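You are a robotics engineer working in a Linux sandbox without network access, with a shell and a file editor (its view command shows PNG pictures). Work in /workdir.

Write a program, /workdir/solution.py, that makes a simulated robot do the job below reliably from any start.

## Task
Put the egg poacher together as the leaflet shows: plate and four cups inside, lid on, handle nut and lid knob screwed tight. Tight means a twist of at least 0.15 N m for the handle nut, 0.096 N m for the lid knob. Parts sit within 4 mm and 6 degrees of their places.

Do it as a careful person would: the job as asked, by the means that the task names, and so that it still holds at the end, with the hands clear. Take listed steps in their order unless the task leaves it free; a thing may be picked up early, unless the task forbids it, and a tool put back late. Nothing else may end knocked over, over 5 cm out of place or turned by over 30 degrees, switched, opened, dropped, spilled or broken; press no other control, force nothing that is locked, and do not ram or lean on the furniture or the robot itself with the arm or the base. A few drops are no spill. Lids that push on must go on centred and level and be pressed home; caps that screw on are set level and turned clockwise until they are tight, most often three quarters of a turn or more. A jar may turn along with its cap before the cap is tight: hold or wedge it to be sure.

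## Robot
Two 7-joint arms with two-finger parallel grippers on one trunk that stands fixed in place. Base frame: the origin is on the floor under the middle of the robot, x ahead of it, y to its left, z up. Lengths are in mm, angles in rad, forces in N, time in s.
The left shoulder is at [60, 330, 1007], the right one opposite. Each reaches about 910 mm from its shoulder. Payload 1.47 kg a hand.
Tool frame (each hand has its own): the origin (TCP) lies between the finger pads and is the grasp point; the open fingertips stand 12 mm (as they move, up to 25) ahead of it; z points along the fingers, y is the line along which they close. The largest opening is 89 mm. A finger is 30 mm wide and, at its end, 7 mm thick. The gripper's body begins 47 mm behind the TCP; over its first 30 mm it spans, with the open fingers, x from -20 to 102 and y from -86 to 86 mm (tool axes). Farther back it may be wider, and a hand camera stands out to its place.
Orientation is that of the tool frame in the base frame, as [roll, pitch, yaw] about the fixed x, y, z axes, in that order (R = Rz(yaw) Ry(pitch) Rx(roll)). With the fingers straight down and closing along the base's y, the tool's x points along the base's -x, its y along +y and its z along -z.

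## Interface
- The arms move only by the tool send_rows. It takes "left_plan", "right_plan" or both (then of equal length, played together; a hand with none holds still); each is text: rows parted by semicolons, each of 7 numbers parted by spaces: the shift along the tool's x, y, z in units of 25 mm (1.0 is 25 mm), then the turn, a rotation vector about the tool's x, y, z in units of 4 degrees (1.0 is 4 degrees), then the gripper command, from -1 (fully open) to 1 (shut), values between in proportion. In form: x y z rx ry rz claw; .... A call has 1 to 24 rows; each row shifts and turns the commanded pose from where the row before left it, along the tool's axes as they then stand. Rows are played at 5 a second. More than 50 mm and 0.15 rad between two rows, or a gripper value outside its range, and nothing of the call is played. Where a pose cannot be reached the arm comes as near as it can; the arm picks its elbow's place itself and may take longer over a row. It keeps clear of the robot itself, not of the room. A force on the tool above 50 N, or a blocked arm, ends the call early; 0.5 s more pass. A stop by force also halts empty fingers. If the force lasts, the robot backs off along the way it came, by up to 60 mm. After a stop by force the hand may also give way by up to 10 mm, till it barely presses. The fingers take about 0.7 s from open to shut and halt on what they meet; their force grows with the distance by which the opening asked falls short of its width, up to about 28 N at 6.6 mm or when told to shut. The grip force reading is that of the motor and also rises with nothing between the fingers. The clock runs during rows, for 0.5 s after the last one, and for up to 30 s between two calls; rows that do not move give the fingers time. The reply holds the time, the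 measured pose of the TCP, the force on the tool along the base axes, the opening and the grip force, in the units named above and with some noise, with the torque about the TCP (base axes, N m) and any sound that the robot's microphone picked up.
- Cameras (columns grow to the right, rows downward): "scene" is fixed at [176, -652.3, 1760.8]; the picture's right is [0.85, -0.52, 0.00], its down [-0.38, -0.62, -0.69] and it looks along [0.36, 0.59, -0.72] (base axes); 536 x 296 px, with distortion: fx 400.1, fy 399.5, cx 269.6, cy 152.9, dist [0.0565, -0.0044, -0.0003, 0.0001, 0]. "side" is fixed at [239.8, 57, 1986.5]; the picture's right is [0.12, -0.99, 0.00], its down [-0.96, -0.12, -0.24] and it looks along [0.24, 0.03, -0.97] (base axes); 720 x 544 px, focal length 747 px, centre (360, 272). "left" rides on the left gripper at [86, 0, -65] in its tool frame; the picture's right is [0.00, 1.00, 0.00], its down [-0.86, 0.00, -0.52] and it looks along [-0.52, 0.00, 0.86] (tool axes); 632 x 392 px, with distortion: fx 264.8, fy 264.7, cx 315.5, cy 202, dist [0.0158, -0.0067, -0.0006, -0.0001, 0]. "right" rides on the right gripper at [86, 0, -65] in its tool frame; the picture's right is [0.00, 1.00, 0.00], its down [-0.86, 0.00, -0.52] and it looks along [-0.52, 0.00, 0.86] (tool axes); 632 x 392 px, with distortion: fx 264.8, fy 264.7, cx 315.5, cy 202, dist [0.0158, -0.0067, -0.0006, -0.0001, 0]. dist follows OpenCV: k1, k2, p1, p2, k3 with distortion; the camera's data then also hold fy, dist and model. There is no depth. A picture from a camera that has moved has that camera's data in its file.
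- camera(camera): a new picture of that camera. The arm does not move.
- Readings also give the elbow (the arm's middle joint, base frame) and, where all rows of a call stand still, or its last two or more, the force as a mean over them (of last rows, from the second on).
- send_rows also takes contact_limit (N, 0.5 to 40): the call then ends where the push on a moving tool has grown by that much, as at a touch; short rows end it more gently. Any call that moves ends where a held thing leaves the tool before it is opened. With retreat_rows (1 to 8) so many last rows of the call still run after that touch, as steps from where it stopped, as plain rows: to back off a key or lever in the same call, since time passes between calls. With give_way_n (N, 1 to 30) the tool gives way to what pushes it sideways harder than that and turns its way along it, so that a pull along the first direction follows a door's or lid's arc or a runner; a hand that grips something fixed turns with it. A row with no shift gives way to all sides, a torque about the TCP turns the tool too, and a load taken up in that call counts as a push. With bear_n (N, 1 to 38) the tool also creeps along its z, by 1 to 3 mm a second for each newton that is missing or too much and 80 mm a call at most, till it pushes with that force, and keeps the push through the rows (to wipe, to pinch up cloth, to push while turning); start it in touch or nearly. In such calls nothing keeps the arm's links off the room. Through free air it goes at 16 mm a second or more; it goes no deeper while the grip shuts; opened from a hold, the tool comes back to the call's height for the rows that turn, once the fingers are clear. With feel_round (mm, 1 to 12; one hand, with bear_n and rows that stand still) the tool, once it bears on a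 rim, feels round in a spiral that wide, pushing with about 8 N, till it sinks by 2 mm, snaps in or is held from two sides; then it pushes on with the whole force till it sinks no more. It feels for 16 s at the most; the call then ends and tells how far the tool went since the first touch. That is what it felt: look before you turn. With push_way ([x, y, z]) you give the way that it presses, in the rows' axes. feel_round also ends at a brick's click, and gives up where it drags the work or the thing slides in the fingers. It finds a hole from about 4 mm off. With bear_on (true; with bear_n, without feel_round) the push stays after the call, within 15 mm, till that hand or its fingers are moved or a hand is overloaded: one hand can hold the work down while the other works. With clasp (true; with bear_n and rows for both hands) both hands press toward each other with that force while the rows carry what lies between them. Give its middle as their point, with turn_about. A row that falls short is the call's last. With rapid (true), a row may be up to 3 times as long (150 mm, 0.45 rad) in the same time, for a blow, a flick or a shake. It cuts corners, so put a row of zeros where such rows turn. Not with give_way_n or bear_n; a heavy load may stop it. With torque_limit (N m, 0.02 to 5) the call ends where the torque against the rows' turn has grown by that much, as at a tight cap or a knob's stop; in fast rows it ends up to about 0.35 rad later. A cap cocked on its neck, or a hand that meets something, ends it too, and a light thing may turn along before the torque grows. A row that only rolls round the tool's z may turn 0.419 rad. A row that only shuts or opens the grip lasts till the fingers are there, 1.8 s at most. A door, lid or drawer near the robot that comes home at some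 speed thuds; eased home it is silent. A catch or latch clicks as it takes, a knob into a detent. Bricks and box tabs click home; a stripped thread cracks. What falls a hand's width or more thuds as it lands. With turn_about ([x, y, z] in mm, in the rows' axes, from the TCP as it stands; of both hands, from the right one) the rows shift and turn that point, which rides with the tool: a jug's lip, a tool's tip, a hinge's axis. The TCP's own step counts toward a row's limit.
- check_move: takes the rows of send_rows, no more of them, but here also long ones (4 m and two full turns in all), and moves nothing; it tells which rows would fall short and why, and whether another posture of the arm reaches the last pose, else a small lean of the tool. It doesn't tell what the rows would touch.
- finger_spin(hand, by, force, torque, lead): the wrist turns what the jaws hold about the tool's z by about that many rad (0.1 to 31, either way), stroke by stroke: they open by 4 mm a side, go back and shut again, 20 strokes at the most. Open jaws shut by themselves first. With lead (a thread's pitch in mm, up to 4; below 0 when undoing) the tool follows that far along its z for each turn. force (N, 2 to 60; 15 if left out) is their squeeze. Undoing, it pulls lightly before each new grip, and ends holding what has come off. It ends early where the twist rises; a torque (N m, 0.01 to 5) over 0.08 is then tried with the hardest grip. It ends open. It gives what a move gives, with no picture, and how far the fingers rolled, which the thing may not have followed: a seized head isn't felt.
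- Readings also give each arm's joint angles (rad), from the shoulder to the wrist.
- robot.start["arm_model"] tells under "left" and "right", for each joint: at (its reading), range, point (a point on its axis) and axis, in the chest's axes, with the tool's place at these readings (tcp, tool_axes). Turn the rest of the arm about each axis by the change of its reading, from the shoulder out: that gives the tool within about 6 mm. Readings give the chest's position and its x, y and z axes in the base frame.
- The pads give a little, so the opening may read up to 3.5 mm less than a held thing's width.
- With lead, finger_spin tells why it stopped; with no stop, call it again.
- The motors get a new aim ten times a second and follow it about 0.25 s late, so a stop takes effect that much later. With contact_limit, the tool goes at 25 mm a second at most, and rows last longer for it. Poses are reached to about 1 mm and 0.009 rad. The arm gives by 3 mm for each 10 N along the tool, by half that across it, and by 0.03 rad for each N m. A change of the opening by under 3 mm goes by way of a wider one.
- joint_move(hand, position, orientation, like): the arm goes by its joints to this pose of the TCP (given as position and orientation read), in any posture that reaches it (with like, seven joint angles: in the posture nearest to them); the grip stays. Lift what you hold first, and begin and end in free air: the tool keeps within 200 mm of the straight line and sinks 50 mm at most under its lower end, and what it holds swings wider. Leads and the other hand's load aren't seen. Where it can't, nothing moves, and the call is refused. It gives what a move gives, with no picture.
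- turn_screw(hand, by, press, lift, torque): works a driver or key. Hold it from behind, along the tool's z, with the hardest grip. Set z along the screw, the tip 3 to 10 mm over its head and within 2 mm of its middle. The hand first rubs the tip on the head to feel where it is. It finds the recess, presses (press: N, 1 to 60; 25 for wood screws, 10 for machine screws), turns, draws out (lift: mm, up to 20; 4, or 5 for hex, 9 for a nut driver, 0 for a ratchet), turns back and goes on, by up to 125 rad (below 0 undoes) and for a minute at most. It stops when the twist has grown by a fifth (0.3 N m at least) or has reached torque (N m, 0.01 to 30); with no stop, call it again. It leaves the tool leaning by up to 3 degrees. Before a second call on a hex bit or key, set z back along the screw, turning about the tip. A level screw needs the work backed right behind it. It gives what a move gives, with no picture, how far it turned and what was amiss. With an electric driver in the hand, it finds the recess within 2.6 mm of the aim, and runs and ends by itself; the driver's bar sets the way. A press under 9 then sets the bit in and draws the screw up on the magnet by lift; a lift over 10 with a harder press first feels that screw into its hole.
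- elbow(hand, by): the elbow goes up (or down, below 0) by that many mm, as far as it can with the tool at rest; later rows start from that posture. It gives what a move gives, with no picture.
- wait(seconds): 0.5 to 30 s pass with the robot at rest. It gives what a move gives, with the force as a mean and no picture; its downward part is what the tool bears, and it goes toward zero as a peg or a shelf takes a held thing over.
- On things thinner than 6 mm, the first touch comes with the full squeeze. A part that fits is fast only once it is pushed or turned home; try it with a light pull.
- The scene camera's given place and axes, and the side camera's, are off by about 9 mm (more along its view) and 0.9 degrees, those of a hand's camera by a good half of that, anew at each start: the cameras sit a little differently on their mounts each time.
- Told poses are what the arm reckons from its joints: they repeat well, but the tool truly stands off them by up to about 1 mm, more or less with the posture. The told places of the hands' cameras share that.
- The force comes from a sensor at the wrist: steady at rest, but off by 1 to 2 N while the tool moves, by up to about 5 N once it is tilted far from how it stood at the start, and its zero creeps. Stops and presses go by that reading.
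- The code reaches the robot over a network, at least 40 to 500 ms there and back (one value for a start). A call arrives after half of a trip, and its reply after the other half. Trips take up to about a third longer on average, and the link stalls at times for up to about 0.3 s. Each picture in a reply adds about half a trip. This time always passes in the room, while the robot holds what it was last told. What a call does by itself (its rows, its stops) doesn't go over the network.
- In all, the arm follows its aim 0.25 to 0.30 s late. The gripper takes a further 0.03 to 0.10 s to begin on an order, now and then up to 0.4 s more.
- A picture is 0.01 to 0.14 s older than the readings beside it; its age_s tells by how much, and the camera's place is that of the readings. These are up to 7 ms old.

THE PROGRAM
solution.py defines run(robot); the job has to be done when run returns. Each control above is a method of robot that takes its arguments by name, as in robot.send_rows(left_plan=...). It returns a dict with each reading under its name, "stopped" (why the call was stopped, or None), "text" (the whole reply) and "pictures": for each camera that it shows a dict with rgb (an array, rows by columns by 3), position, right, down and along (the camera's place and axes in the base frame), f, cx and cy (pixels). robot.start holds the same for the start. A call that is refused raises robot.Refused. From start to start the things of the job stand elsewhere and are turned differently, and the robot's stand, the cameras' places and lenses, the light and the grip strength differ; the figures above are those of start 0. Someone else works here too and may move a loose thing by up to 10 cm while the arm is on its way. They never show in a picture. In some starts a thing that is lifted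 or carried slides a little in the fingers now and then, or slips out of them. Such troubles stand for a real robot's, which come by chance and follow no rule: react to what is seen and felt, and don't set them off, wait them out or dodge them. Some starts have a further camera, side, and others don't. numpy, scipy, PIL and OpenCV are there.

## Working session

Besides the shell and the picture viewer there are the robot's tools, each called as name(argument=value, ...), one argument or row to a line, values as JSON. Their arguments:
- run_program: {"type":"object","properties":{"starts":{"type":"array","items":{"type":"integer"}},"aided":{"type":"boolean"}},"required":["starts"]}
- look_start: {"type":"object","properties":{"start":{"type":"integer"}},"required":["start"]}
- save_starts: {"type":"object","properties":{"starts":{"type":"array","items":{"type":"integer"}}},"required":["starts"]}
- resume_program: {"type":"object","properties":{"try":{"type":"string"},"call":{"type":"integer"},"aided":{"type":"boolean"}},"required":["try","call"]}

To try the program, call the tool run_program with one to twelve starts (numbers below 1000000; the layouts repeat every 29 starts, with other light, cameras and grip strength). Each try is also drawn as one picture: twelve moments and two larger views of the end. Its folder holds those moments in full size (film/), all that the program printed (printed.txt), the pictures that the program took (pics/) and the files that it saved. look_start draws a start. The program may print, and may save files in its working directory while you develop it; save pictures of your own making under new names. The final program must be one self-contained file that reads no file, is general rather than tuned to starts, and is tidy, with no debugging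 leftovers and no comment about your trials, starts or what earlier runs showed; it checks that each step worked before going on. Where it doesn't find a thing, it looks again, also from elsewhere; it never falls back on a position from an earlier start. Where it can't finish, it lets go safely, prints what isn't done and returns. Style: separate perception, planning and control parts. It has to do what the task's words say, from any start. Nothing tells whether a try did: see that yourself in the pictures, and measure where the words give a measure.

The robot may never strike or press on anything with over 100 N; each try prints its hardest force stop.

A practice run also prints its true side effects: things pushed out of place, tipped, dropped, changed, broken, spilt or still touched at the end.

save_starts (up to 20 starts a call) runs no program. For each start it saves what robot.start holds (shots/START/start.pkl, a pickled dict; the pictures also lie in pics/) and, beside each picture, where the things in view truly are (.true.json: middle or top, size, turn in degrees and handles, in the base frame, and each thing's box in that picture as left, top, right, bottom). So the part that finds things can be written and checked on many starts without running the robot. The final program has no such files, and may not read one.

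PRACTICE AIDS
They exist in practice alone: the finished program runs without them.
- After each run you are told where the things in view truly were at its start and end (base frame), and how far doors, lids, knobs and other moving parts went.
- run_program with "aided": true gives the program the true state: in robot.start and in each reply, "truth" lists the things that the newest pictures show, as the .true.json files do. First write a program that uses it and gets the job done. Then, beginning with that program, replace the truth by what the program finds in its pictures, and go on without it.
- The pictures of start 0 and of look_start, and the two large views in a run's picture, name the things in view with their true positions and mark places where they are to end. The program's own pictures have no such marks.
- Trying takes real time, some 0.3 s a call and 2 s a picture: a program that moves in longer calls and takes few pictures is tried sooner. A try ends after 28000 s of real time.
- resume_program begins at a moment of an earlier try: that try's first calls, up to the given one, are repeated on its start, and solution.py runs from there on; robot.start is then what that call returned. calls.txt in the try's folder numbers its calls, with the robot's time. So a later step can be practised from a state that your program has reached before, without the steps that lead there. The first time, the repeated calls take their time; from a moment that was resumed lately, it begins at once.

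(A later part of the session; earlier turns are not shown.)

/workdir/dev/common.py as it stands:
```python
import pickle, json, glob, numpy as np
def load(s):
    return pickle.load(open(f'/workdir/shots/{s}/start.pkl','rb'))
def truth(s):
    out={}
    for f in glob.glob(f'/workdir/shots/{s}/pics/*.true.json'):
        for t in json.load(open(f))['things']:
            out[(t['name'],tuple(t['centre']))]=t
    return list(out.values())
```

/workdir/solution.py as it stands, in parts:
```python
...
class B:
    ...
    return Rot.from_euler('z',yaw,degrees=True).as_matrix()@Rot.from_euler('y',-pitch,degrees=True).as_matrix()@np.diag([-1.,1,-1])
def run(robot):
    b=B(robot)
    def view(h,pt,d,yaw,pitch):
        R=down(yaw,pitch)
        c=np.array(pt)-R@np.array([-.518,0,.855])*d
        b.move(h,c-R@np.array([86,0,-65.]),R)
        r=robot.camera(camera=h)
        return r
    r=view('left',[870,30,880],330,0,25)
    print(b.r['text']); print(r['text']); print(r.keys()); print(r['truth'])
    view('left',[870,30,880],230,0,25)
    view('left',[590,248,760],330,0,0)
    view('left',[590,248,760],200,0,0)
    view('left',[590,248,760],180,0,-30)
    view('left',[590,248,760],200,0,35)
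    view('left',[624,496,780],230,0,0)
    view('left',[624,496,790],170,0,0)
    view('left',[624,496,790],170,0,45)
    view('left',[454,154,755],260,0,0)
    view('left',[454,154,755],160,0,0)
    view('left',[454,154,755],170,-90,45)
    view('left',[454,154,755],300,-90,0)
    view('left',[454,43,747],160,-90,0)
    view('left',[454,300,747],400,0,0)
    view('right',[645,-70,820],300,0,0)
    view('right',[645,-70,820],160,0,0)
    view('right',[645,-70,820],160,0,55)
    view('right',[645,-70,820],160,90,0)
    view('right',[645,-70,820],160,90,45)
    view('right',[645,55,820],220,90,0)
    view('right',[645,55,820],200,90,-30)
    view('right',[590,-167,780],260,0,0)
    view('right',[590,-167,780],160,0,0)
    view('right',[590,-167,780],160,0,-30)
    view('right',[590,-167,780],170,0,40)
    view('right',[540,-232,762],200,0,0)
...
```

```bash
cd /workdir/runs/003_start0; ls . pics film | head -120 | tr '\n' ' '; head -50 printed.txt | cut -c1-400; head -5 calls.txt | cut -c1-300
cat > /workdir/dev/mont.py <<'E'
import sys, cv2, numpy as np, os
def mont(files,out,cols=3,w=632,crop=None):
    ims=[]
    for f in files:
        im=cv2.imread(f) if isinstance(f,str) else f
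        if crop: im=im[crop[1]:crop[3],crop[0]:crop[2]]
        im=cv2.resize(im,(w,int(round(w*im.shape[0]/im.shape[1]))),interpolation=cv2.INTER_CUBIC if w>im.shape[1] else cv2.INTER_AREA)
        if isinstance(f,str): cv2.putText(im,os.path.basename(f)[:-4],(4,16),0,0.5,(0,0,255),1)
        ims.append(im)
    h=max(i.shape[0] for i in ims)
    ims=[np.pad(i,((0,h-i.shape[0]),(0,0),(0,0))) for i in ims]
    while len(ims)%cols: ims.append(np.zeros_like(ims[0]))
    cv2.imwrite(out,np.vstack([np.hstack(ims[i:i+cols]) for i in range(0,len(ims),cols)]))
if __name__=='__main__':
    a=sys.argv[1:]
    crop=None
    if ',' in a[3]: crop=[int(x) for x in a.pop(3).split(',')]
    mont(a[3:],a[0],int(a[1]),int(a[2]),crop)
E
```

```text
.: calls.txt film film.png pics printed.txt solution.py  film: 00_0s.png 01_6s.png 02_11s.png 03_17s.png 04_23s.png 05_29s.png 06_45s.png 07_51s.png 08_57s.png 09_63s.png 10_69s.png 11_69s.png  pics: 000_left.json 000_left.png 000_right.json 000_right.png 000_scene.json 000_scene.png 000_side.json 000_side.png 002_left.json 002_left.png 005_left.json 005_left.png 007_left.json 007_left.png 010_left.json 010_left.png 012_left.json 012_left.png 015_left.json 015_left.png 017_left.json 017_left.png 019_left.json 019_left.png 022_left.json 022_left.png 024_left.json 024_left.png 026_left.json 026_left.png 029_left.json 029_left.png 031_left.json 031_left.png 033_left.json 033_left.png 035_left.json 035_left.png 038_right.json 038_right.png 040_right.json 040_right.png 042_right.json 042_right.png 045_right.json 045_right.png 047_right.json 047_right.png 049_right.json 049_right.png 052_right.json 052_right.png 054_right.json 054_right.png 056_right.json 056_right.png 059_right.json 059_right.png 061_right.json 061_right.png 063_right.json 063_right.png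 066_right.json 066_right.png 068_right.json 068_right.png 071_right.json 071_right.png left err [0.1 0.4 1.5] 0.24 [1.0, 0.646, -0.777, 1.248, 0.311, 0.997, -2.827] 3.5 []
time: 3.5
left_position: [701.3, 30.4, 1042.4]
left_orientation: [-3.138, 0.438, -3.138]
left_ft_force: [0.0, -0.3, 0.0]
left_wrist_torque: [0.05, 0.0, 0.01]
left_opening: 88.8
left_grip_force: 0.0
left_joint angles: [1.0, 0.646, -0.777, 1.248, 0.311, 0.997, -2.827]
left_elbow: [202.0, 176.1, 1218.9]
right_position: [449.9, -668.0, 1058.8]
right_orientation: [-3.14, 0.002, -3.14]
right_ft_force: [-0.2, -0.2, 0.0]
right_wrist_torque: [0.04, -0.03, 0.0]
right_opening: 88.8
right_grip_force: 0.1
right_joint angles: [-0.469, 0.129, -0.265, 1.627, 0.035, 1.388, 2.402]
right_elbow: [132.0, -382.0, 1290.9]
left joints allow a turn about the tool's z of: [0.349, -6.109]
chest position: [-0.0, 0.1, 1007.0]
chest axes: [[1.0, 0.0, 0.0], [0.0, 1.0, 0.0], [0.0, 0.0, 1.0]]
taken
dict_keys(['stopped', 'text', 'taken', 'truth', 'pictures'])
[{'name': 'pan handle', 'centre': [498.0, -232.0, 762.0], 'size': [181.0, 26.0, 24.0], 'yaw': 178.0, 'tilt': 23, 'foot_top_z': [734.0, 789.0]}, {'name': 'cup plate', 'centre': [590.0, 248.0, 761.0], 'size': [170.0, 170.0, 23.0], 'yaw': -90.0, 'tilt': 0, 'foot_top_z': [750.0, 773.0]}, {'name': 'egg cup', 'centre': [761.0, -169.0, 773.0], 'size': [56.0, 59.0, 46.0], 'yaw': -60.0, 'tilt': 0, 'foot_to
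left err [-0.4 -0.9  0.3] 0.22 [0.656, 1.033, -0.627, 0.663, 0.393, 1.131, -2.824] 5.7 []
left err [ 0.7  1.5 -1.6] 0.25 [1.08, -0.094, -0.873, 2.082, -0.084, 1.121, -2.897] 9.5 []
left err [-0.1 -0.4  0. ] 0.3 [0.436, 0.295, -0.297, 1.986, 0.113, 0.881, -3.063] 11.2 []
left err [ 0.  -0.5  0.1] 0.22 [0.145, 1.04, -0.07, 0.805, 0.113, 1.817, -3.047] 13.0 []
left err [-0.9  0.9 -0. ] 0.32 [-1.262, 0.288, 1.326, 2.506, -1.848, 0.271, -1.408] 16.6 []
left err [ 0.2  0.2 -1. ] 0.28 [-1.269, 0.742, 1.255, 1.719, -0.74, 1.251, -2.976] 19.1 []
left err [0.4 0.2 0.2] 0.21 [-1.122, 0.845, 1.14, 1.62, -0.805, 1.223, -2.955] 20.3 []
left err [-0.2  0.3  0. ] 0.34 [-1.667, 0.763, 1.148, 2.241, -2.175, 0.138, -1.862] 22.7 []
left err [-0.5 -1.  -1. ] 0.17 [-1.58, 0.4, 2.11, 2.407, -0.41, 0.991, -2.34] 25.6 []
left err [1.4 0.9 0. ] 0.4 [-1.546, -0.3, 1.958, 2.339, 0.415, 0.731, -3.026] 27.2 []
left err [  3.2 -50.8  14.3] 85.5 [-2.435, -0.059, 2.824, 2.464, 0.145, 0.524, -3.067] 28.6 []
left err [   3.6  -60.9 -119.5] 78.67 [-2.429, -0.054, 2.817, 2.464, 0.127, 0.527, -3.061] 29.6 []
left err [  3.8 116.2   8.4] 75.37 [-2.665, -0.061, 3.068, 2.45, 0.072, 0.538, -3.054] 30.7 []
left err [-1.4  0.7 -0.7] 0.52 [-2.283, 0.876, 2.618, 2.475, -0.393, 1.47, -2.595] 33.0 []
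right err [ 1.2 -1.5  0.7] 0.38 [-1.787, -0.998, 1.518, 1.379, 1.007, 1.717, 3.06] 37.6 []
right err [-0.6  1.6 -0.6] 0.42 [-2.018, -1.176, 1.73, 1.243, 1.154, 1.56, 3.056] 39.2 []
right err [ 0.   0.1 -0.1] 0.14 [-1.204, -1.494, 1.756, 2.155, 2.019, 0.459, 2.646] 41.7 []
right err [-0.4 -0.4  0.5] 0.36 [-1.99, -1.271, 1.595, 1.255, 1.278, 1.637, 1.466] 45.2 []
right err [ 0.2  0.6 -0.2] 0.1 [-2.203, -1.056, 1.869, 1.632, 1.714, 1.714, 0.984] 47.4 []
right err [-0.4 -0.3 -0.4] 0.36 [-2.197, -1.23, 1.662, 0.709, 1.278, 1.775, 1.792] 49.7 []
right err [ -1.5 -58.2  20.1] 26.33 [-2.414, -1.258, 1.777, 0.305, 1.218, 1.834, 1.974] 50.7 []
right err [ 0.4 -0.5 -0.2] 0.43 [-1.653, -1.192, 1.367, 1.847, 1.154, 1.651, 2.735] 54.2 []
right err [-0.1  0.   0.4] 0.61 [-1.819, -1.29, 1.559, 1.728, 1.285, 1.541, 2.733] 55.5 []
right err [-3.   0.7  1.1] 2.36 [-2.546, -1.374, 1.726, 0.67, 1.288, 2.114, 3.056] 57.1 []
right err [ 0.6 -0.7 -0. ] 0.27 [-1.154, -1.658, 1.607, 2.456, 2.004, 1.004, 2.583] 59.8 []
right err [ 0.1  0.7 -0.4] 0.17 [-1.665, -1.351, 1.401, 2.066, 1.299, 1.611, 2.529] 61.8 []
1 3.5 s send_rows
2 3.6 s camera
3 5.7 s send_rows
4 5.8 s camera
5 9.5 s send_rows
```

```bash
cd /workdir/runs/003_start0/pics; python3 -c "
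import cv2
im=cv2.imread('005_left.png')[::-1,::-1]
cv2.imwrite('/tmp/b.png',cv2.resize(im,None,fx=2.5,fy=2.5,interpolation=cv2.INTER_CUBIC))"; python3 /workdir/dev/mont.py /tmp/a.png 3 632 010_left.png 012_left.png 015_left.png 017_left.png 019_left.png 022_left.png 024_left.png 026_left.png 029_left.png;  python3 /workdir/dev/mont.py /tmp/c.png 3 632 0[3-7]*_right.png
```

```text
(no output)
```

View /tmp/b.png

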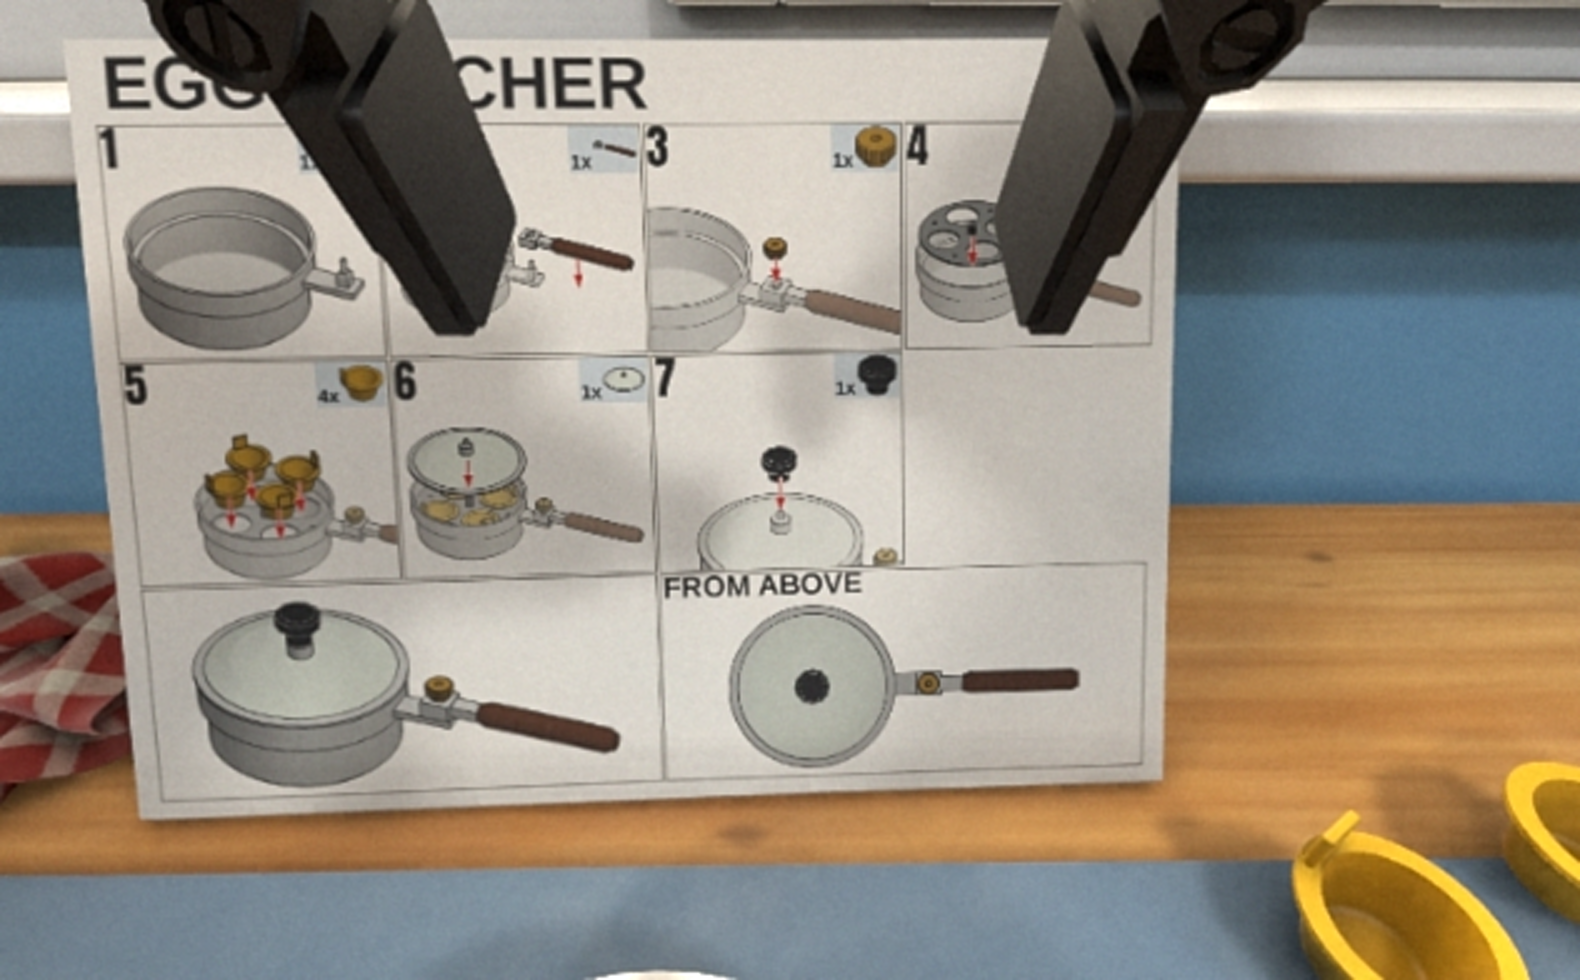

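View /tmp/a.png

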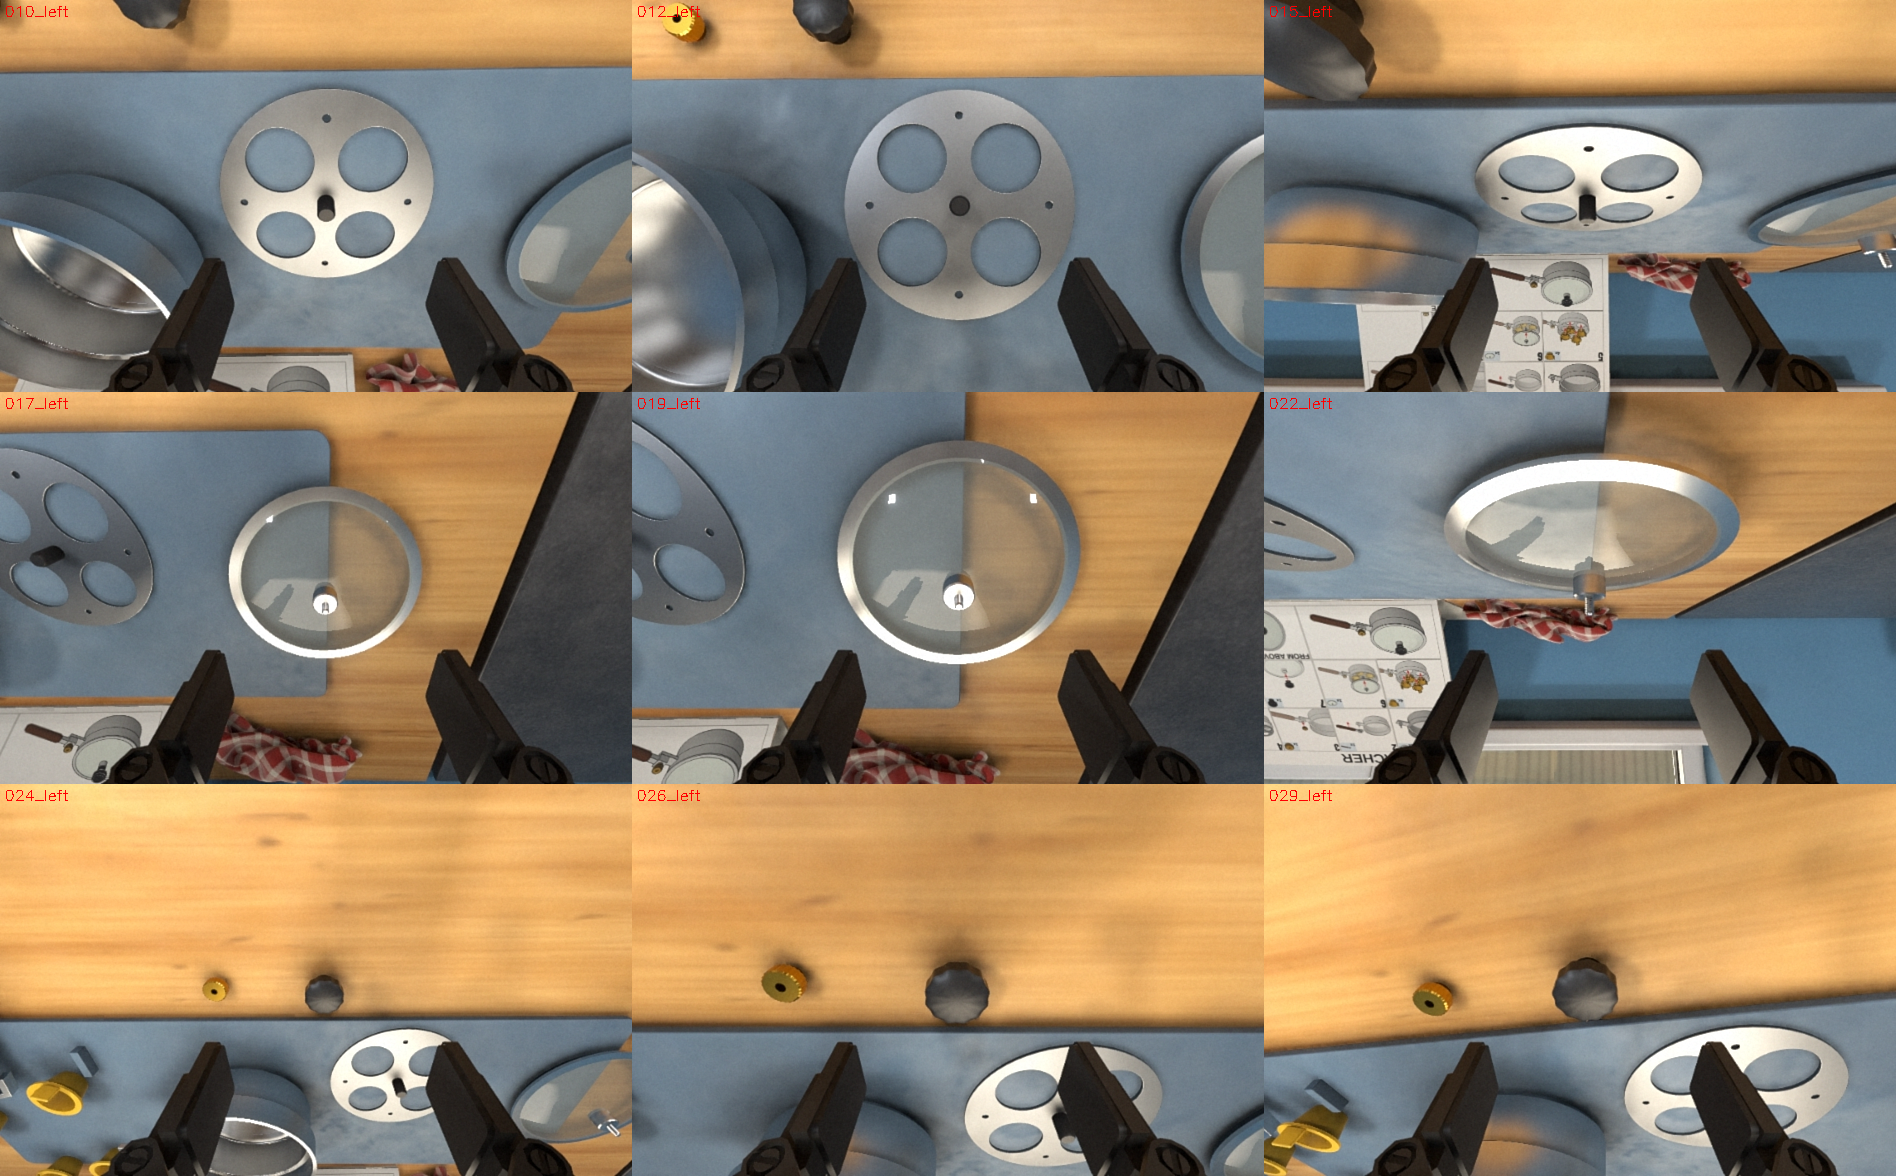

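View /tmp/c.png

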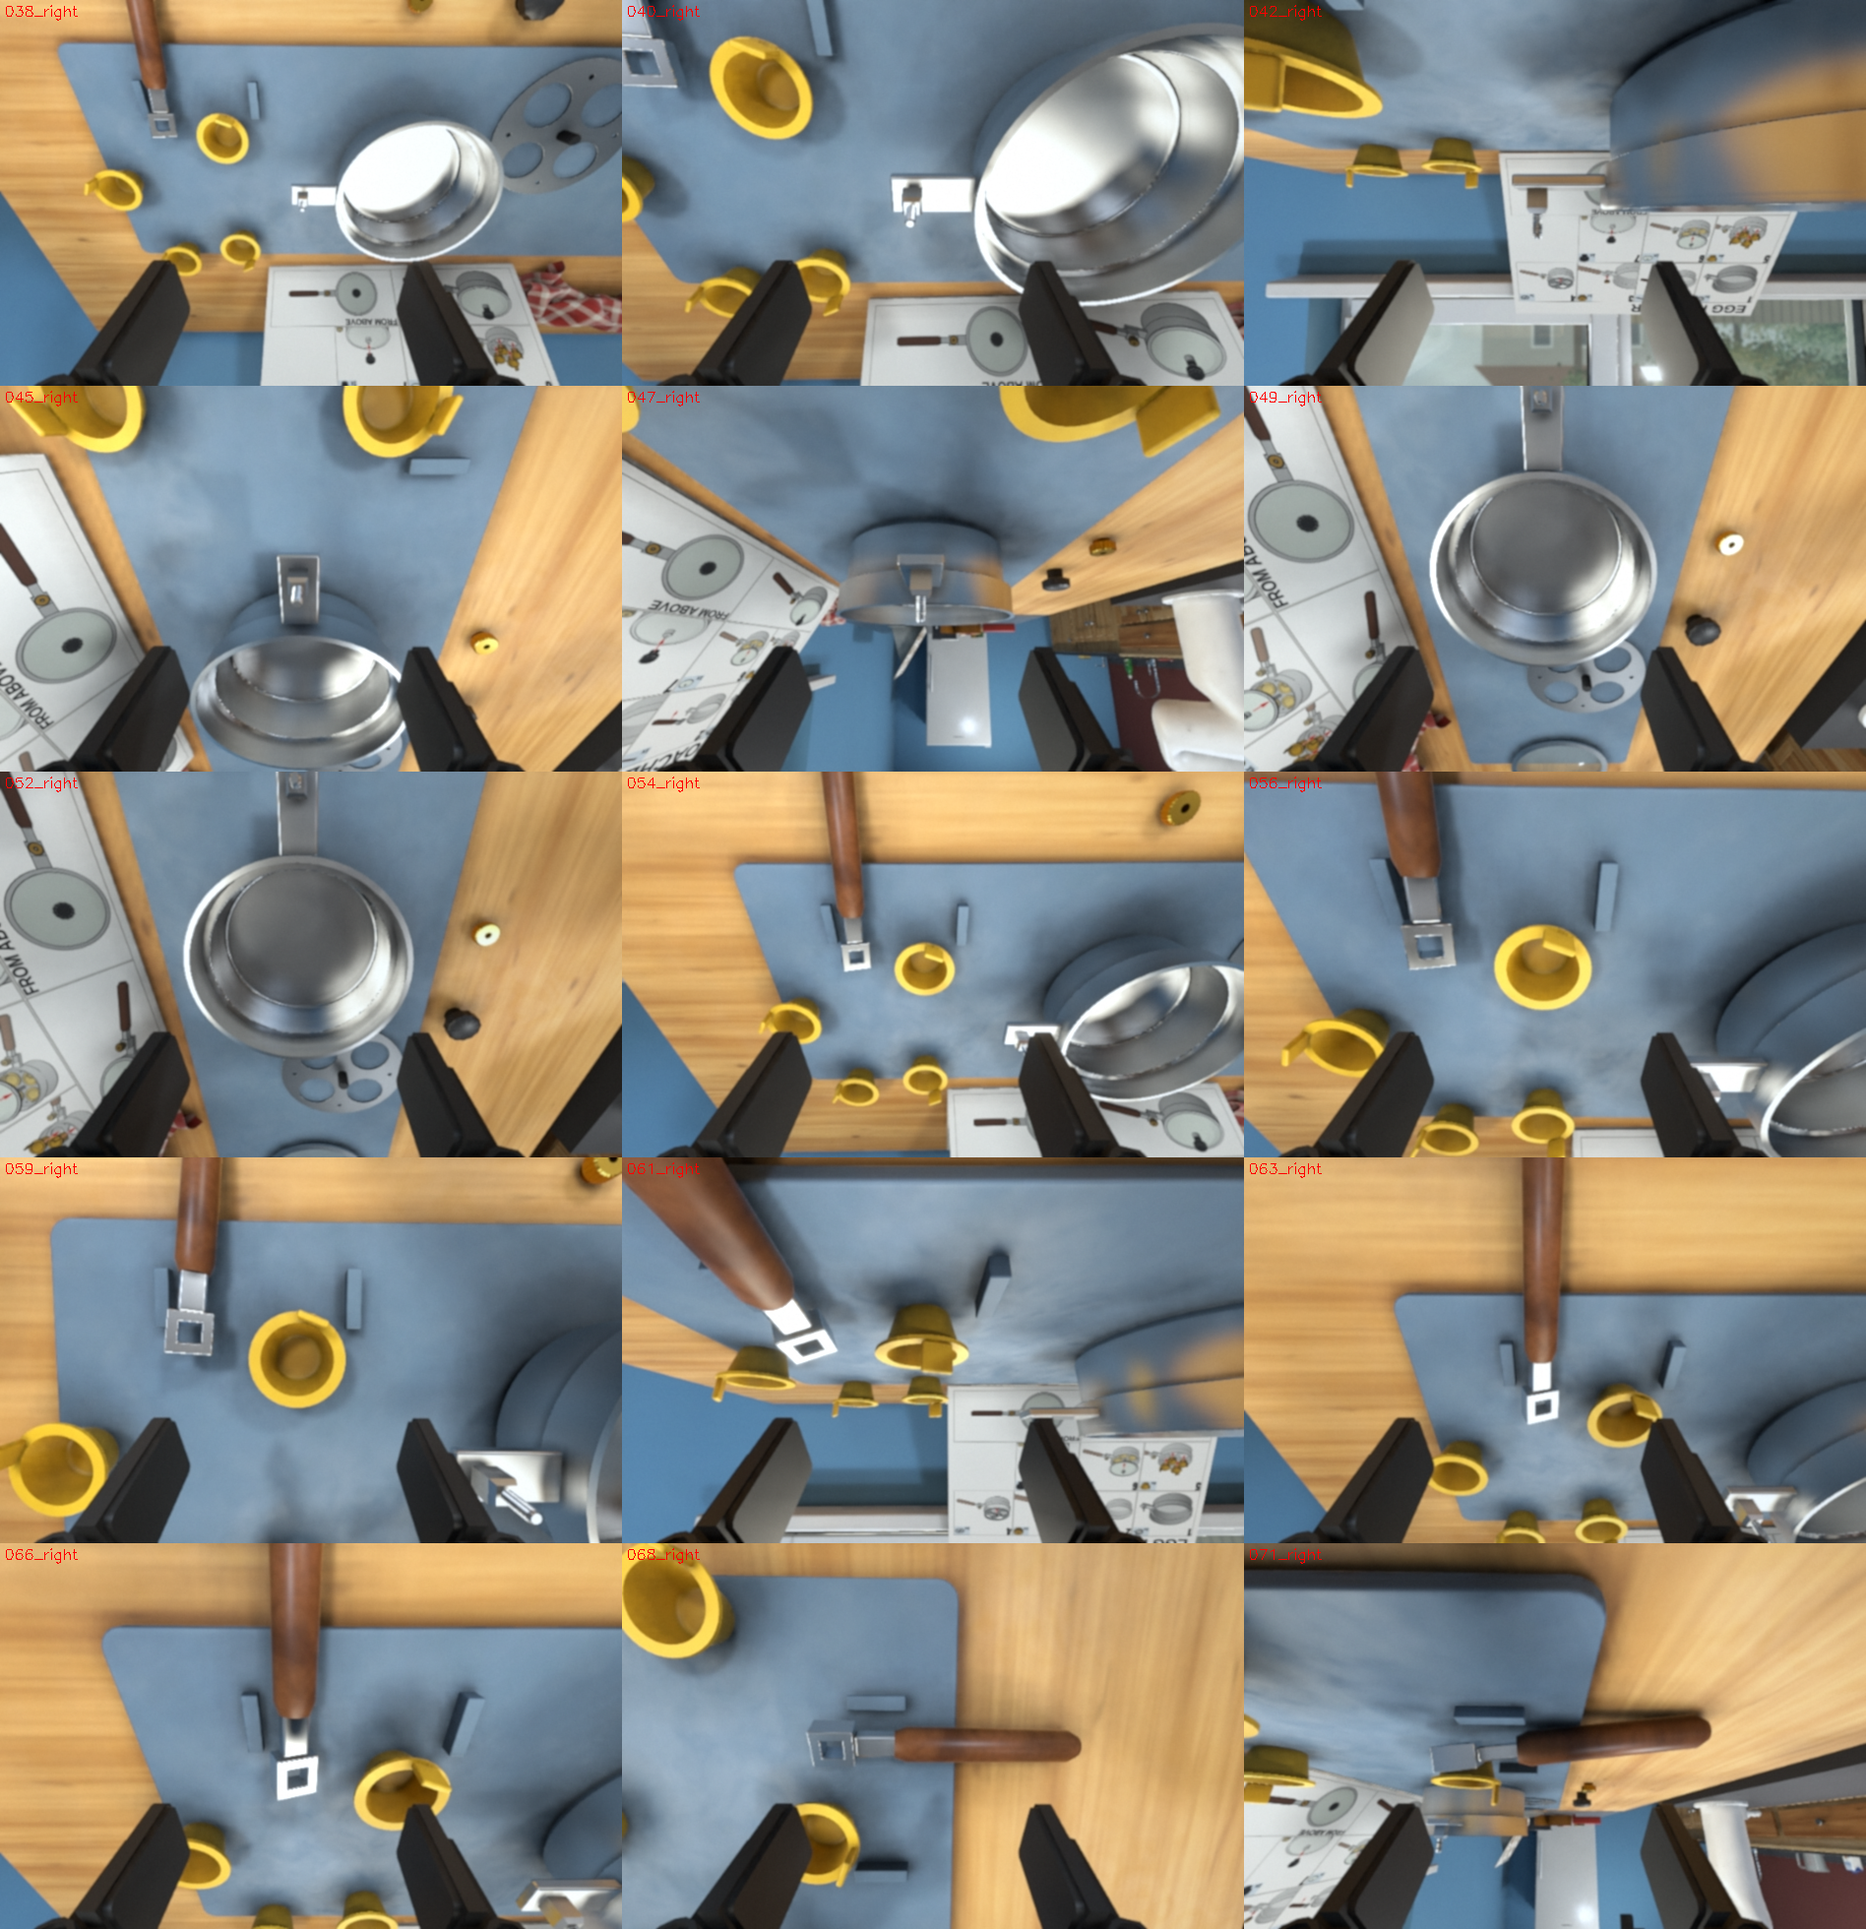

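```bash
cd /workdir
cat > dev/cam.py <<'E'
import json, cv2, numpy as np
from scipy.spatial.transform import Rotation as Rot
from scipy.optimize import least_squares
def loadpic(f):
    d=json.load(open(f[:-4]+'.json')); d['rgb']=cv2.imread(f)[...,::-1].copy(); return d
class View:
    def __init__(s,p,cal=np.zeros(6)):
        s.rgb=p['rgb']; s.K=np.array([[p['f'],0,p['cx']],[0,p.get('fy',p['f']),p['cy']],[0,0,1.]]); s.dist=np.array(p.get('dist',np.zeros(5)),float)
        s.R0=Rot.from_matrix(np.array([p['right'],p['down'],p['along']]).T).as_matrix(); s.c0=np.array(p['position'],float)
        s.set(cal)
    def set(s,cal):
        s.c=s.c0+s.R0@cal[:3]; s.R=s.R0@Rot.from_rotvec(cal[3:6]).as_matrix()
    def proj(s,P):
        q=(np.asarray(P,float)-s.c)@s.R; x=q[...,0]/q[...,2]; y=q[...,1]/q[...,2]
        r=x*x+y*y; k1,k2,p1,p2,_=s.dist; g=1+k1*r+k2*r*r
        return np.stack([(x*g+2*p1*x*y+p2*(r+2*x*x))*s.K[0,0]+s.K[0,2],(y*g+p1*(r+2*y*y)+2*p2*x*y)*s.K[1,1]+s.K[1,2]],-1)
    def norm(s,uv):
        n=cv2.undistortPoints(np.asarray(uv,float).reshape(-1,1,2),s.K,s.dist).reshape(-1,2)
        return np.c_[n,np.ones(len(n))]
    def rays(s,uv):
        d=s.norm(uv)@s.R.T; return d/np.linalg.norm(d,axis=1,keepdims=True)
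    def onplane(s,uv,z,ax=2):
        d=s.rays(uv); return s.c+d*((z-s.c[ax])/d[:,ax])[:,None]
def calib(views,verbose=True):
    sift=cv2.SIFT_create(contrastThreshold=0.008)
    F=[]
    for v in views:
        g=cv2.cvtColor(v.rgb,cv2.COLOR_RGB2GRAY)
        m=np.full(g.shape,255,np.uint8); m[245:,40:245]=0; m[245:,390:600]=0
        k,d=sift.detectAndCompute(g,m); F.append((np.array([x.pt for x in k])-0.25,d))
    M=[]
    bf=cv2.BFMatcher()
    for i in range(len(views)):
        for j in range(i):
            if np.linalg.norm(views[i].c-views[j].c)<40: continue
            for a,b in bf.knnMatch(F[i][1],F[j][1],k=2):
                if a.distance<0.72*b.distance:
                    M.append((i,j,*views[i].norm(F[i][0][a.queryIdx])[0],*views[j].norm(F[j][0][a.trainIdx])[0]))
    M=np.array(M); I=M[:,0].astype(int); J=M[:,1].astype(int)
    R0=np.array([v.R0 for v in views]); c0=np.array([v.c0 for v in views])
    def res(x):
        R=R0@Rot.from_rotvec(x[3:6]).as_matrix(); c=c0+R0@x[:3]
        a=np.einsum('nij,nj->ni',R[I],M[:,2:5]); b=np.einsum('nij,nj->ni',R[J],M[:,5:8]); t=c[J]-c[I]
        na=np.einsum('nji,nj->ni',R[I],np.cross(t,b)); nb=np.einsum('nji,nj->ni',R[J],np.cross(t,a))
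        return 265*(a*np.cross(t,b)).sum(1)/np.sqrt((na[:,:2]**2).sum(1)+(nb[:,:2]**2).sum(1))
    x=np.zeros(6)
    for sc in (5,1.5,.5):
        r=least_squares(res,x,loss='cauchy',f_scale=sc,x_scale=[1,1,1,.005,.005,.005]); x=r.x
    e=res(x)
    if verbose: print(len(M),(abs(e)<1).sum(),'med',np.median(abs(e)).round(2),x[:3].round(2),np.degrees(x[3:]).round(2),'sd',(np.sqrt(np.diag(np.linalg.inv(r.jac.T@r.jac)))*.3).round(3))
    return x
E
cd dev; python3 -c "
from cam import *
import glob,pickle
C={}
for h in ('left','right'):
    V=[View(loadpic(f)) for f in sorted(glob.glob('../runs/003_start0/pics/*_%s.png'%h))]
    C[h]=calib(V); calib(V[::2]); calib(V[1::2])
pickle.dump(C,open('cal0.pkl','wb'))
"
```

```text
3086 1018 med 17.32 [-5.63  0.03 -6.94] [ 0.57 -0.77  0.02] sd [0.431 0.285 0.188 0.    0.    0.   ]
591 189 med 20.19 [ -9.71 -14.85   0.37] [ 0.39 -0.7   0.11] sd [0.527 0.588 0.245 0.001 0.001 0.   ]
624 147 med 42.94 [-5.   -3.39 -7.83] [ 0.51 -0.58  0.15] sd [1.491e+00 3.460e-01 3.080e-01 1.000e-03 1.000e-03 0.000e+00]
1642 389 med 36.42 [7.85 0.15 1.37] [ 0.13  0.28 -0.28] sd [0.18  0.177 0.215 0.    0.001 0.   ]
393 105 med 26.16 [ 7.28 -0.55  0.89] [ 0.11  0.41 -0.32] sd [0.193 0.23  0.307 0.001 0.001 0.001]
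386 88 med 32.78 [-0.31  1.32  1.97] [ 0.01 -0.05 -0.05] sd [0.169 0.274 0.497 0.001 0.001 0.001]
```

```bash
cd /workdir/dev; cat > edge0.py <<'E'
from cam import *
def sample(img,uv):
    sh=uv.shape[:-1]; m=uv.reshape(sh[0],-1,2).astype(np.float32)
    return cv2.remap(img,m[...,0],m[...,1],cv2.INTER_LINEAR,borderMode=cv2.BORDER_REPLICATE).reshape(*sh,-1)
def board_pts(b,v):
    P=[];T=[];N=[]
    Rz=Rot.from_euler('z',b[3]).as_matrix()
    for n,h,l in (([1,0,0],150,420),([-1,0,0],150,420),([0,1,0],420,150),([0,-1,0],420,150)):
        n=Rz@np.array(n,float); t=np.cross([0,0,1],n)
        s=np.arange(-l+25,l-24,6.)
        p=b[:3]+n*h+s[:,None]*t
        P.append(p);T.append(np.tile(t,(len(s),1)));N.append(np.tile(n,(len(s),1)))
    return np.vstack(P),np.vstack(T),np.vstack(N)
def calib_board(V,b0,fixz=False):
    x=np.r_[np.zeros(6),b0]
    for rng in (25,10,4,3):
        obs=[]
        for v in V:
            v.set(x[:6]); P,T,N=board_pts(x[6:],v)
            uv=v.proj(P); t=v.proj(P+T)-uv; t/=np.linalg.norm(t,axis=1,keepdims=True); n=np.c_[-t[:,1],t[:,0]]
            n*=np.sign(((v.proj(P+N)-uv)*n).sum(1))[:,None]
            q=(P-v.c)@v.R
            ok=(q[:,2]>30)&(abs(q[:,0]/q[:,2])<1.15)&(abs(q[:,1]/q[:,2])<.69)&(((v.c-P)*N).sum(1)<0)
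            s=np.arange(-rng-3,rng+3.01,.25)
            f=v.rgb.astype(np.float32); 
            pr=sample(cv2.GaussianBlur(f,(0,0),.8),uv[:,None]+s[None,:,None]*n[:,None])
            ch=pr[...,0]-pr[...,2]
            g=(ch[:,16:-8]-ch[:,8:-16]); k=g.argmax(1); i=np.arange(len(k))
            ok&=(ch[i,k]<-15)&(ch[i,k+24]>40)
            obs.append((ok,(uv+s[k+12][:,None]*n)[ok],n[ok]))
        def res(x):
            r=[x[:3]/50,[(x[8]-750)*(100 if fixz else 0)]]
            for v,(ok,e,n) in zip(V,obs):
                v.set(x[:6]); r.append(((v.proj(board_pts(x[6:],v)[0][ok])-e)*n).sum(1))
            return np.concatenate(r)
        x=least_squares(res,x,loss='cauchy',f_scale=rng/8,x_scale=[1,1,1,.005,.005,.005,1,1,1,.005]).x
    e=res(x); print(len(e),np.median(abs(e)).round(2),x[:3].round(2),np.degrees(x[3:6]).round(2),x[6:9].round(2),np.degrees(x[9]).round(2))
    return x[:6]
if __name__=='__main__':
    import glob,pickle
    C={}
    for h in ('left','right'):
        V=[View(loadpic(f)) for f in sorted(glob.glob('../runs/003_start0/pics/*_%s.png'%h))]
        b=[645,80,750,0]
        calib_board(V[::2],b); calib_board(V[1::2],b); calib_board(V,b); C[h]=calib_board(V,b,True)
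    pickle.dump(C,open('cal0.pkl','wb'))
E
python3 edge0.py
```

```text
280 0.1 [  6.24 -11.92  -0.83] [ 0.26 -0.21 -0.53] [643.63  92.11 738.43] 0.82
401 0.22 [23.23 -0.12 -7.89] [ 0.43 -0.68  0.12] [645.65 106.   749.71] -0.02
676 0.24 [ 1.513e+01 -1.000e-02 -7.700e+00] [ 0.5  -0.71  0.1 ] [645.46  97.39 749.51] -0.03
675 0.24 [18.6  -0.19 -7.35] [ 0.38 -0.71  0.1 ] [646.05 100.58 750.  ] -0.03
602 0.26 [ 6.58 -1.51  1.97] [-0.    0.58 -0.48] [644.17  79.79 748.33] 0.19
672 0.23 [ 2.61  5.52 -2.5 ] [-0.07  0.58 -0.38] [648.43  76.05 755.99] 0.04
1257 0.26 [ 6.13 -1.61  2.82] [-0.01  0.62 -0.4 ] [644.55  79.7  747.6 ] 0.11
1253 0.28 [ 6.1  -1.58  2.71] [-0.01  0.63 -0.4 ] [644.52  79.68 747.69] 0.11
```

```bash
cd /workdir; python3 - <<'E'
s=open('solution.py').read()
s=s[:s.index('def run')]+'''
def run(robot):
    b=B(robot)
    def show(r,t): print(t,r['time'],r['left_position'],r['left_orientation'],r['left_opening'],r['left_ft_force'],r['left_joint angles'])
    show(robot.start,'start')
    show(robot.wait(seconds=1),'wait')
    z='0 0 0 0 0 0 -1'
    for k in range(3):
        show(robot.send_rows(left_plan=z),'zero')
    for k in range(3):
        show(robot.send_rows(left_plan=';'.join(['-1.6 0 0 0 0 0 -1']*4)),'fwd')
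        show(robot.send_rows(left_plan=';'.join(['1.6 0 0 0 0 0 -1']*4)),'back')
    show(robot.wait(seconds=.5),'wait');show(robot.wait(seconds=.5),'wait');show(robot.wait(seconds=2),'wait')
    show(robot.send_rows(left_plan=';'.join(['-1.6 0 0 0 0 0 -1']*4+[z]*2)),'fwd')
    show(robot.wait(seconds=.5),'wait');show(robot.wait(seconds=.5),'wait');show(robot.wait(seconds=2),'wait')
    for k in range(4):
        show(robot.send_rows(left_plan='-0.012 0 0 0 0 0 -1'),'0.3')
    show(robot.send_rows(left_plan=';'.join(['0 0 0 0 0 -5 -1']*9)),'turn')
    show(robot.wait(seconds=.5),'wait');show(robot.wait(seconds=.5),'wait');show(robot.wait(seconds=2),'wait')
    r=robot.check_move(left_plan='4 0 0 0 0 0 -1;4 0 0 0 0 0 -1;4 0 0 0 0 0 -1'); print(r)
    r=robot.check_move(left_plan='0 0 4 0 0 0 -1'); print(r)
    r=robot.check_move(left_plan='0 0 0 0 0 30 -1;0 0 0 0 0 30 -1'); print(r)
    r=robot.check_move(left_plan='-8 0 0 0 0 0 -1;0 12 0 0 0 0 -1;0 4 0 0 0 0 -1'); print(r)
    r=robot.joint_move(hand='left',position=[500,300,1100],orientation=[3.1416,0,1.0],like=[0,0,0,1.5,0,1.5,1]); print(r)
    show(robot.wait(seconds=.5),'wait');show(robot.wait(seconds=2),'wait')
    for g in (0,0.5,0.8,1,-1):
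        show(robot.send_rows(left_plan='0 0 0 0 0 0 %g'%g),'g%g'%g); robot.camera(camera='left')
'''
open('solution.py','w').write(s)
E
```

```text
(no output)
```

run_program(
  starts=[3],
)

```text
start 3: the program ran to its end; ended at 53 s after 42 calls; force stops 0; side effects: none; picture: runs/004_start3/film.png
truly, at the start (base frame, mm): pan handle middle [500.0, -257.0, 770.0], turned -90.0 degrees; cup plate middle [540.0, 198.0, 761.0], turned -90.0 degrees; egg cup middle [424.0, -16.0, 767.0], turned 91.0 degrees; egg cup middle [595.0, -416.0, 763.0], turned -169.0 degrees; egg cup middle [614.0, -296.0, 773.0], turned 56.0 degrees; egg cup middle [410.0, -235.0, 763.0], turned -133.0 degrees; poacher lid middle [649.0, 352.0, 776.0], turned -90.0 degrees; handle nut middle [727.0, 62.0, 757.0], turned 109.0 degrees; lid knob middle [672.0, 196.0, 765.0], turned -99.0 degrees; poacher pan middle [595.0, -21.0, 796.0], turned -90.0 degrees; blue prep board middle [595.0, 30.0, 751.0], turned -90.0 degrees
truly, at the end (base frame, mm): pan handle middle [500.0, -257.0, 770.0], turned -90.0 degrees; cup plate middle [540.0, 198.0, 761.0], turned -90.0 degrees; egg cup middle [424.0, -16.0, 767.0], turned 91.0 degrees; egg cup middle [595.0, -416.0, 763.0], turned -169.0 degrees; egg cup middle [614.0, -296.0, 773.0], turned 56.0 degrees; egg cup middle [410.0, -235.0, 763.0], turned -133.0 degrees; poacher lid middle [649.0, 352.0, 776.0], turned -90.0 degrees; handle nut middle [727.0, 62.0, 757.0], turned 109.0 degrees; lid knob middle [672.0, 196.0, 765.0], turned -99.0 degrees; poacher pan middle [595.0, -21.0, 796.0], turned -90.0 degrees; blue prep board middle [595.0, 30.0, 751.0], turned -90.0 degrees
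.367, 0.0] rad about the base axes)', 'pictures': {}}
{'stopped': None, 'text': 'time: 42.8\nleft_position: [499.8, 299.6, 1100.5]\nleft_orientation: [-3.142, 0.003, 0.998]\nleft_ft_force: [-0.2, 0.0, 0.1]\nleft_wrist_torque: [-0.01, -0.02, 0.0]\nleft_opening: 88.9\nleft_grip_force: 0.0\nleft_joint angles: [0.03, -0.12, 0.035, 1.791, 0.007, 1.473, 1.061]\nleft_elbow: [76.8, 328.0, 1304.0]\nright_position: [404.7, -224.6, 1047.9]\nright_orientation: [-3.14, 0.0, 3.141]\nright_ft_force: [0.0, -0.1, -0.1]\nright_wrist_torque: [0.02, 0.0, -0.01]\nright_opening: 88.9\nright_grip_force: 0.2\nright_joint angles: [1.353, -0.642, -0.792, 2.18, -0.445, 1.459, -2.417]\nright_elbow: [65.0, -480.0, 1263.9]\nchest position: [0.0, -0.0, 1007.1]\nchest axes: [[1.0, 0.0001, 0.0], [-0.0001, 1.0, 0.0], [0.0, 0.0, 1.0]]', 'time': 42.8, 'left_position': [499.8, 299.6, 1100.5], 'left_orientation': [-3.142, 0.003, 0.998], 'left_ft_force': [-0.2, 0.0, 0.1], 'left_wrist_torque': [-0.01, -0.02, 0.0], 'left_opening': 88.9, 'left_grip_force': 0.0, 'left_joint angles': [0.03, -0.12, 0.035, 1.791, 0.007, 1.473, 1.061], 'left_elbow': [76.8, 328.0, 1304.0], 'right_position': [404.7, -224.6, 1047.9], 'right_orientation': [-3.14, 0.0, 3.141], 'right_ft_force': [0.0, -0.1, -0.1], 'right_wrist_torque': [0.02, 0.0, -0.01], 'right_opening': 88.9, 'right_grip_force': 0.2, 'right_joint angles': [1.353, -0.642, -0.792, 2.18, -0.445, 1.459, -2.417], 'right_elbow': [65.0, -480.0, 1263.9], 'chest position': [0.0, -0.0, 1007.1], 'chest axes': [[1.0, 0.0001, 0.0], [-0.0001, 1.0, 0.0], [0.0, 0.0, 1.0]], 'pictures': {}}
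wait 43.9 [499.9, 299.8, 1100.7] [-3.142, 0.003, 0.998] 88.9 [-0.3, -0.1, 0.0] [0.031, -0.122, 0.031, 1.791, 0.007, 1.473, 1.061]
wait 46.5 [499.9, 299.8, 1100.7] [-3.142, 0.003, 0.998] 88.9 [-0.1, 0.2, 0.3] [0.031, -0.122, 0.031, 1.791, 0.007, 1.473, 1.061]
g0 47.8 [499.9, 299.8, 1100.7] [-3.142, 0.003, 0.998] 44.4 [0.0, -0.2, -0.2] [0.031, -0.122, 0.033, 1.791, 0.007, 1.473, 1.061]
g0.5 49.1 [499.9, 299.8, 1100.7] [-3.142, 0.003, 0.998] 22.4 [0.0, 0.2, -0.2] [0.031, -0.122, 0.031, 1.791, 0.007, 1.473, 1.061]
g0.8 50.4 [499.9, 299.8, 1100.7] [-3.142, 0.003, 0.998] 8.4 [-0.1, 0.0, 0.0] [0.031, -0.122, 0.031, 1.791, 0.007, 1.473, 1.061]
g1 51.6 [499.9, 299.8, 1100.7] [-3.142, 0.003, 0.998] 0.0 [0.0, -0.1, -0.2] [0.031, -0.122, 0.031, 1.791, 0.007, 1.473, 1.061]
g-1 53.2 [499.9, 299.8, 1100.7] [-3.142, 0.003, 0.998] 88.9 [-0.1, 0.0, -0.3] [0.031, -0.122, 0.031, 1.791, 0.007, 1.473, 1.061]
```

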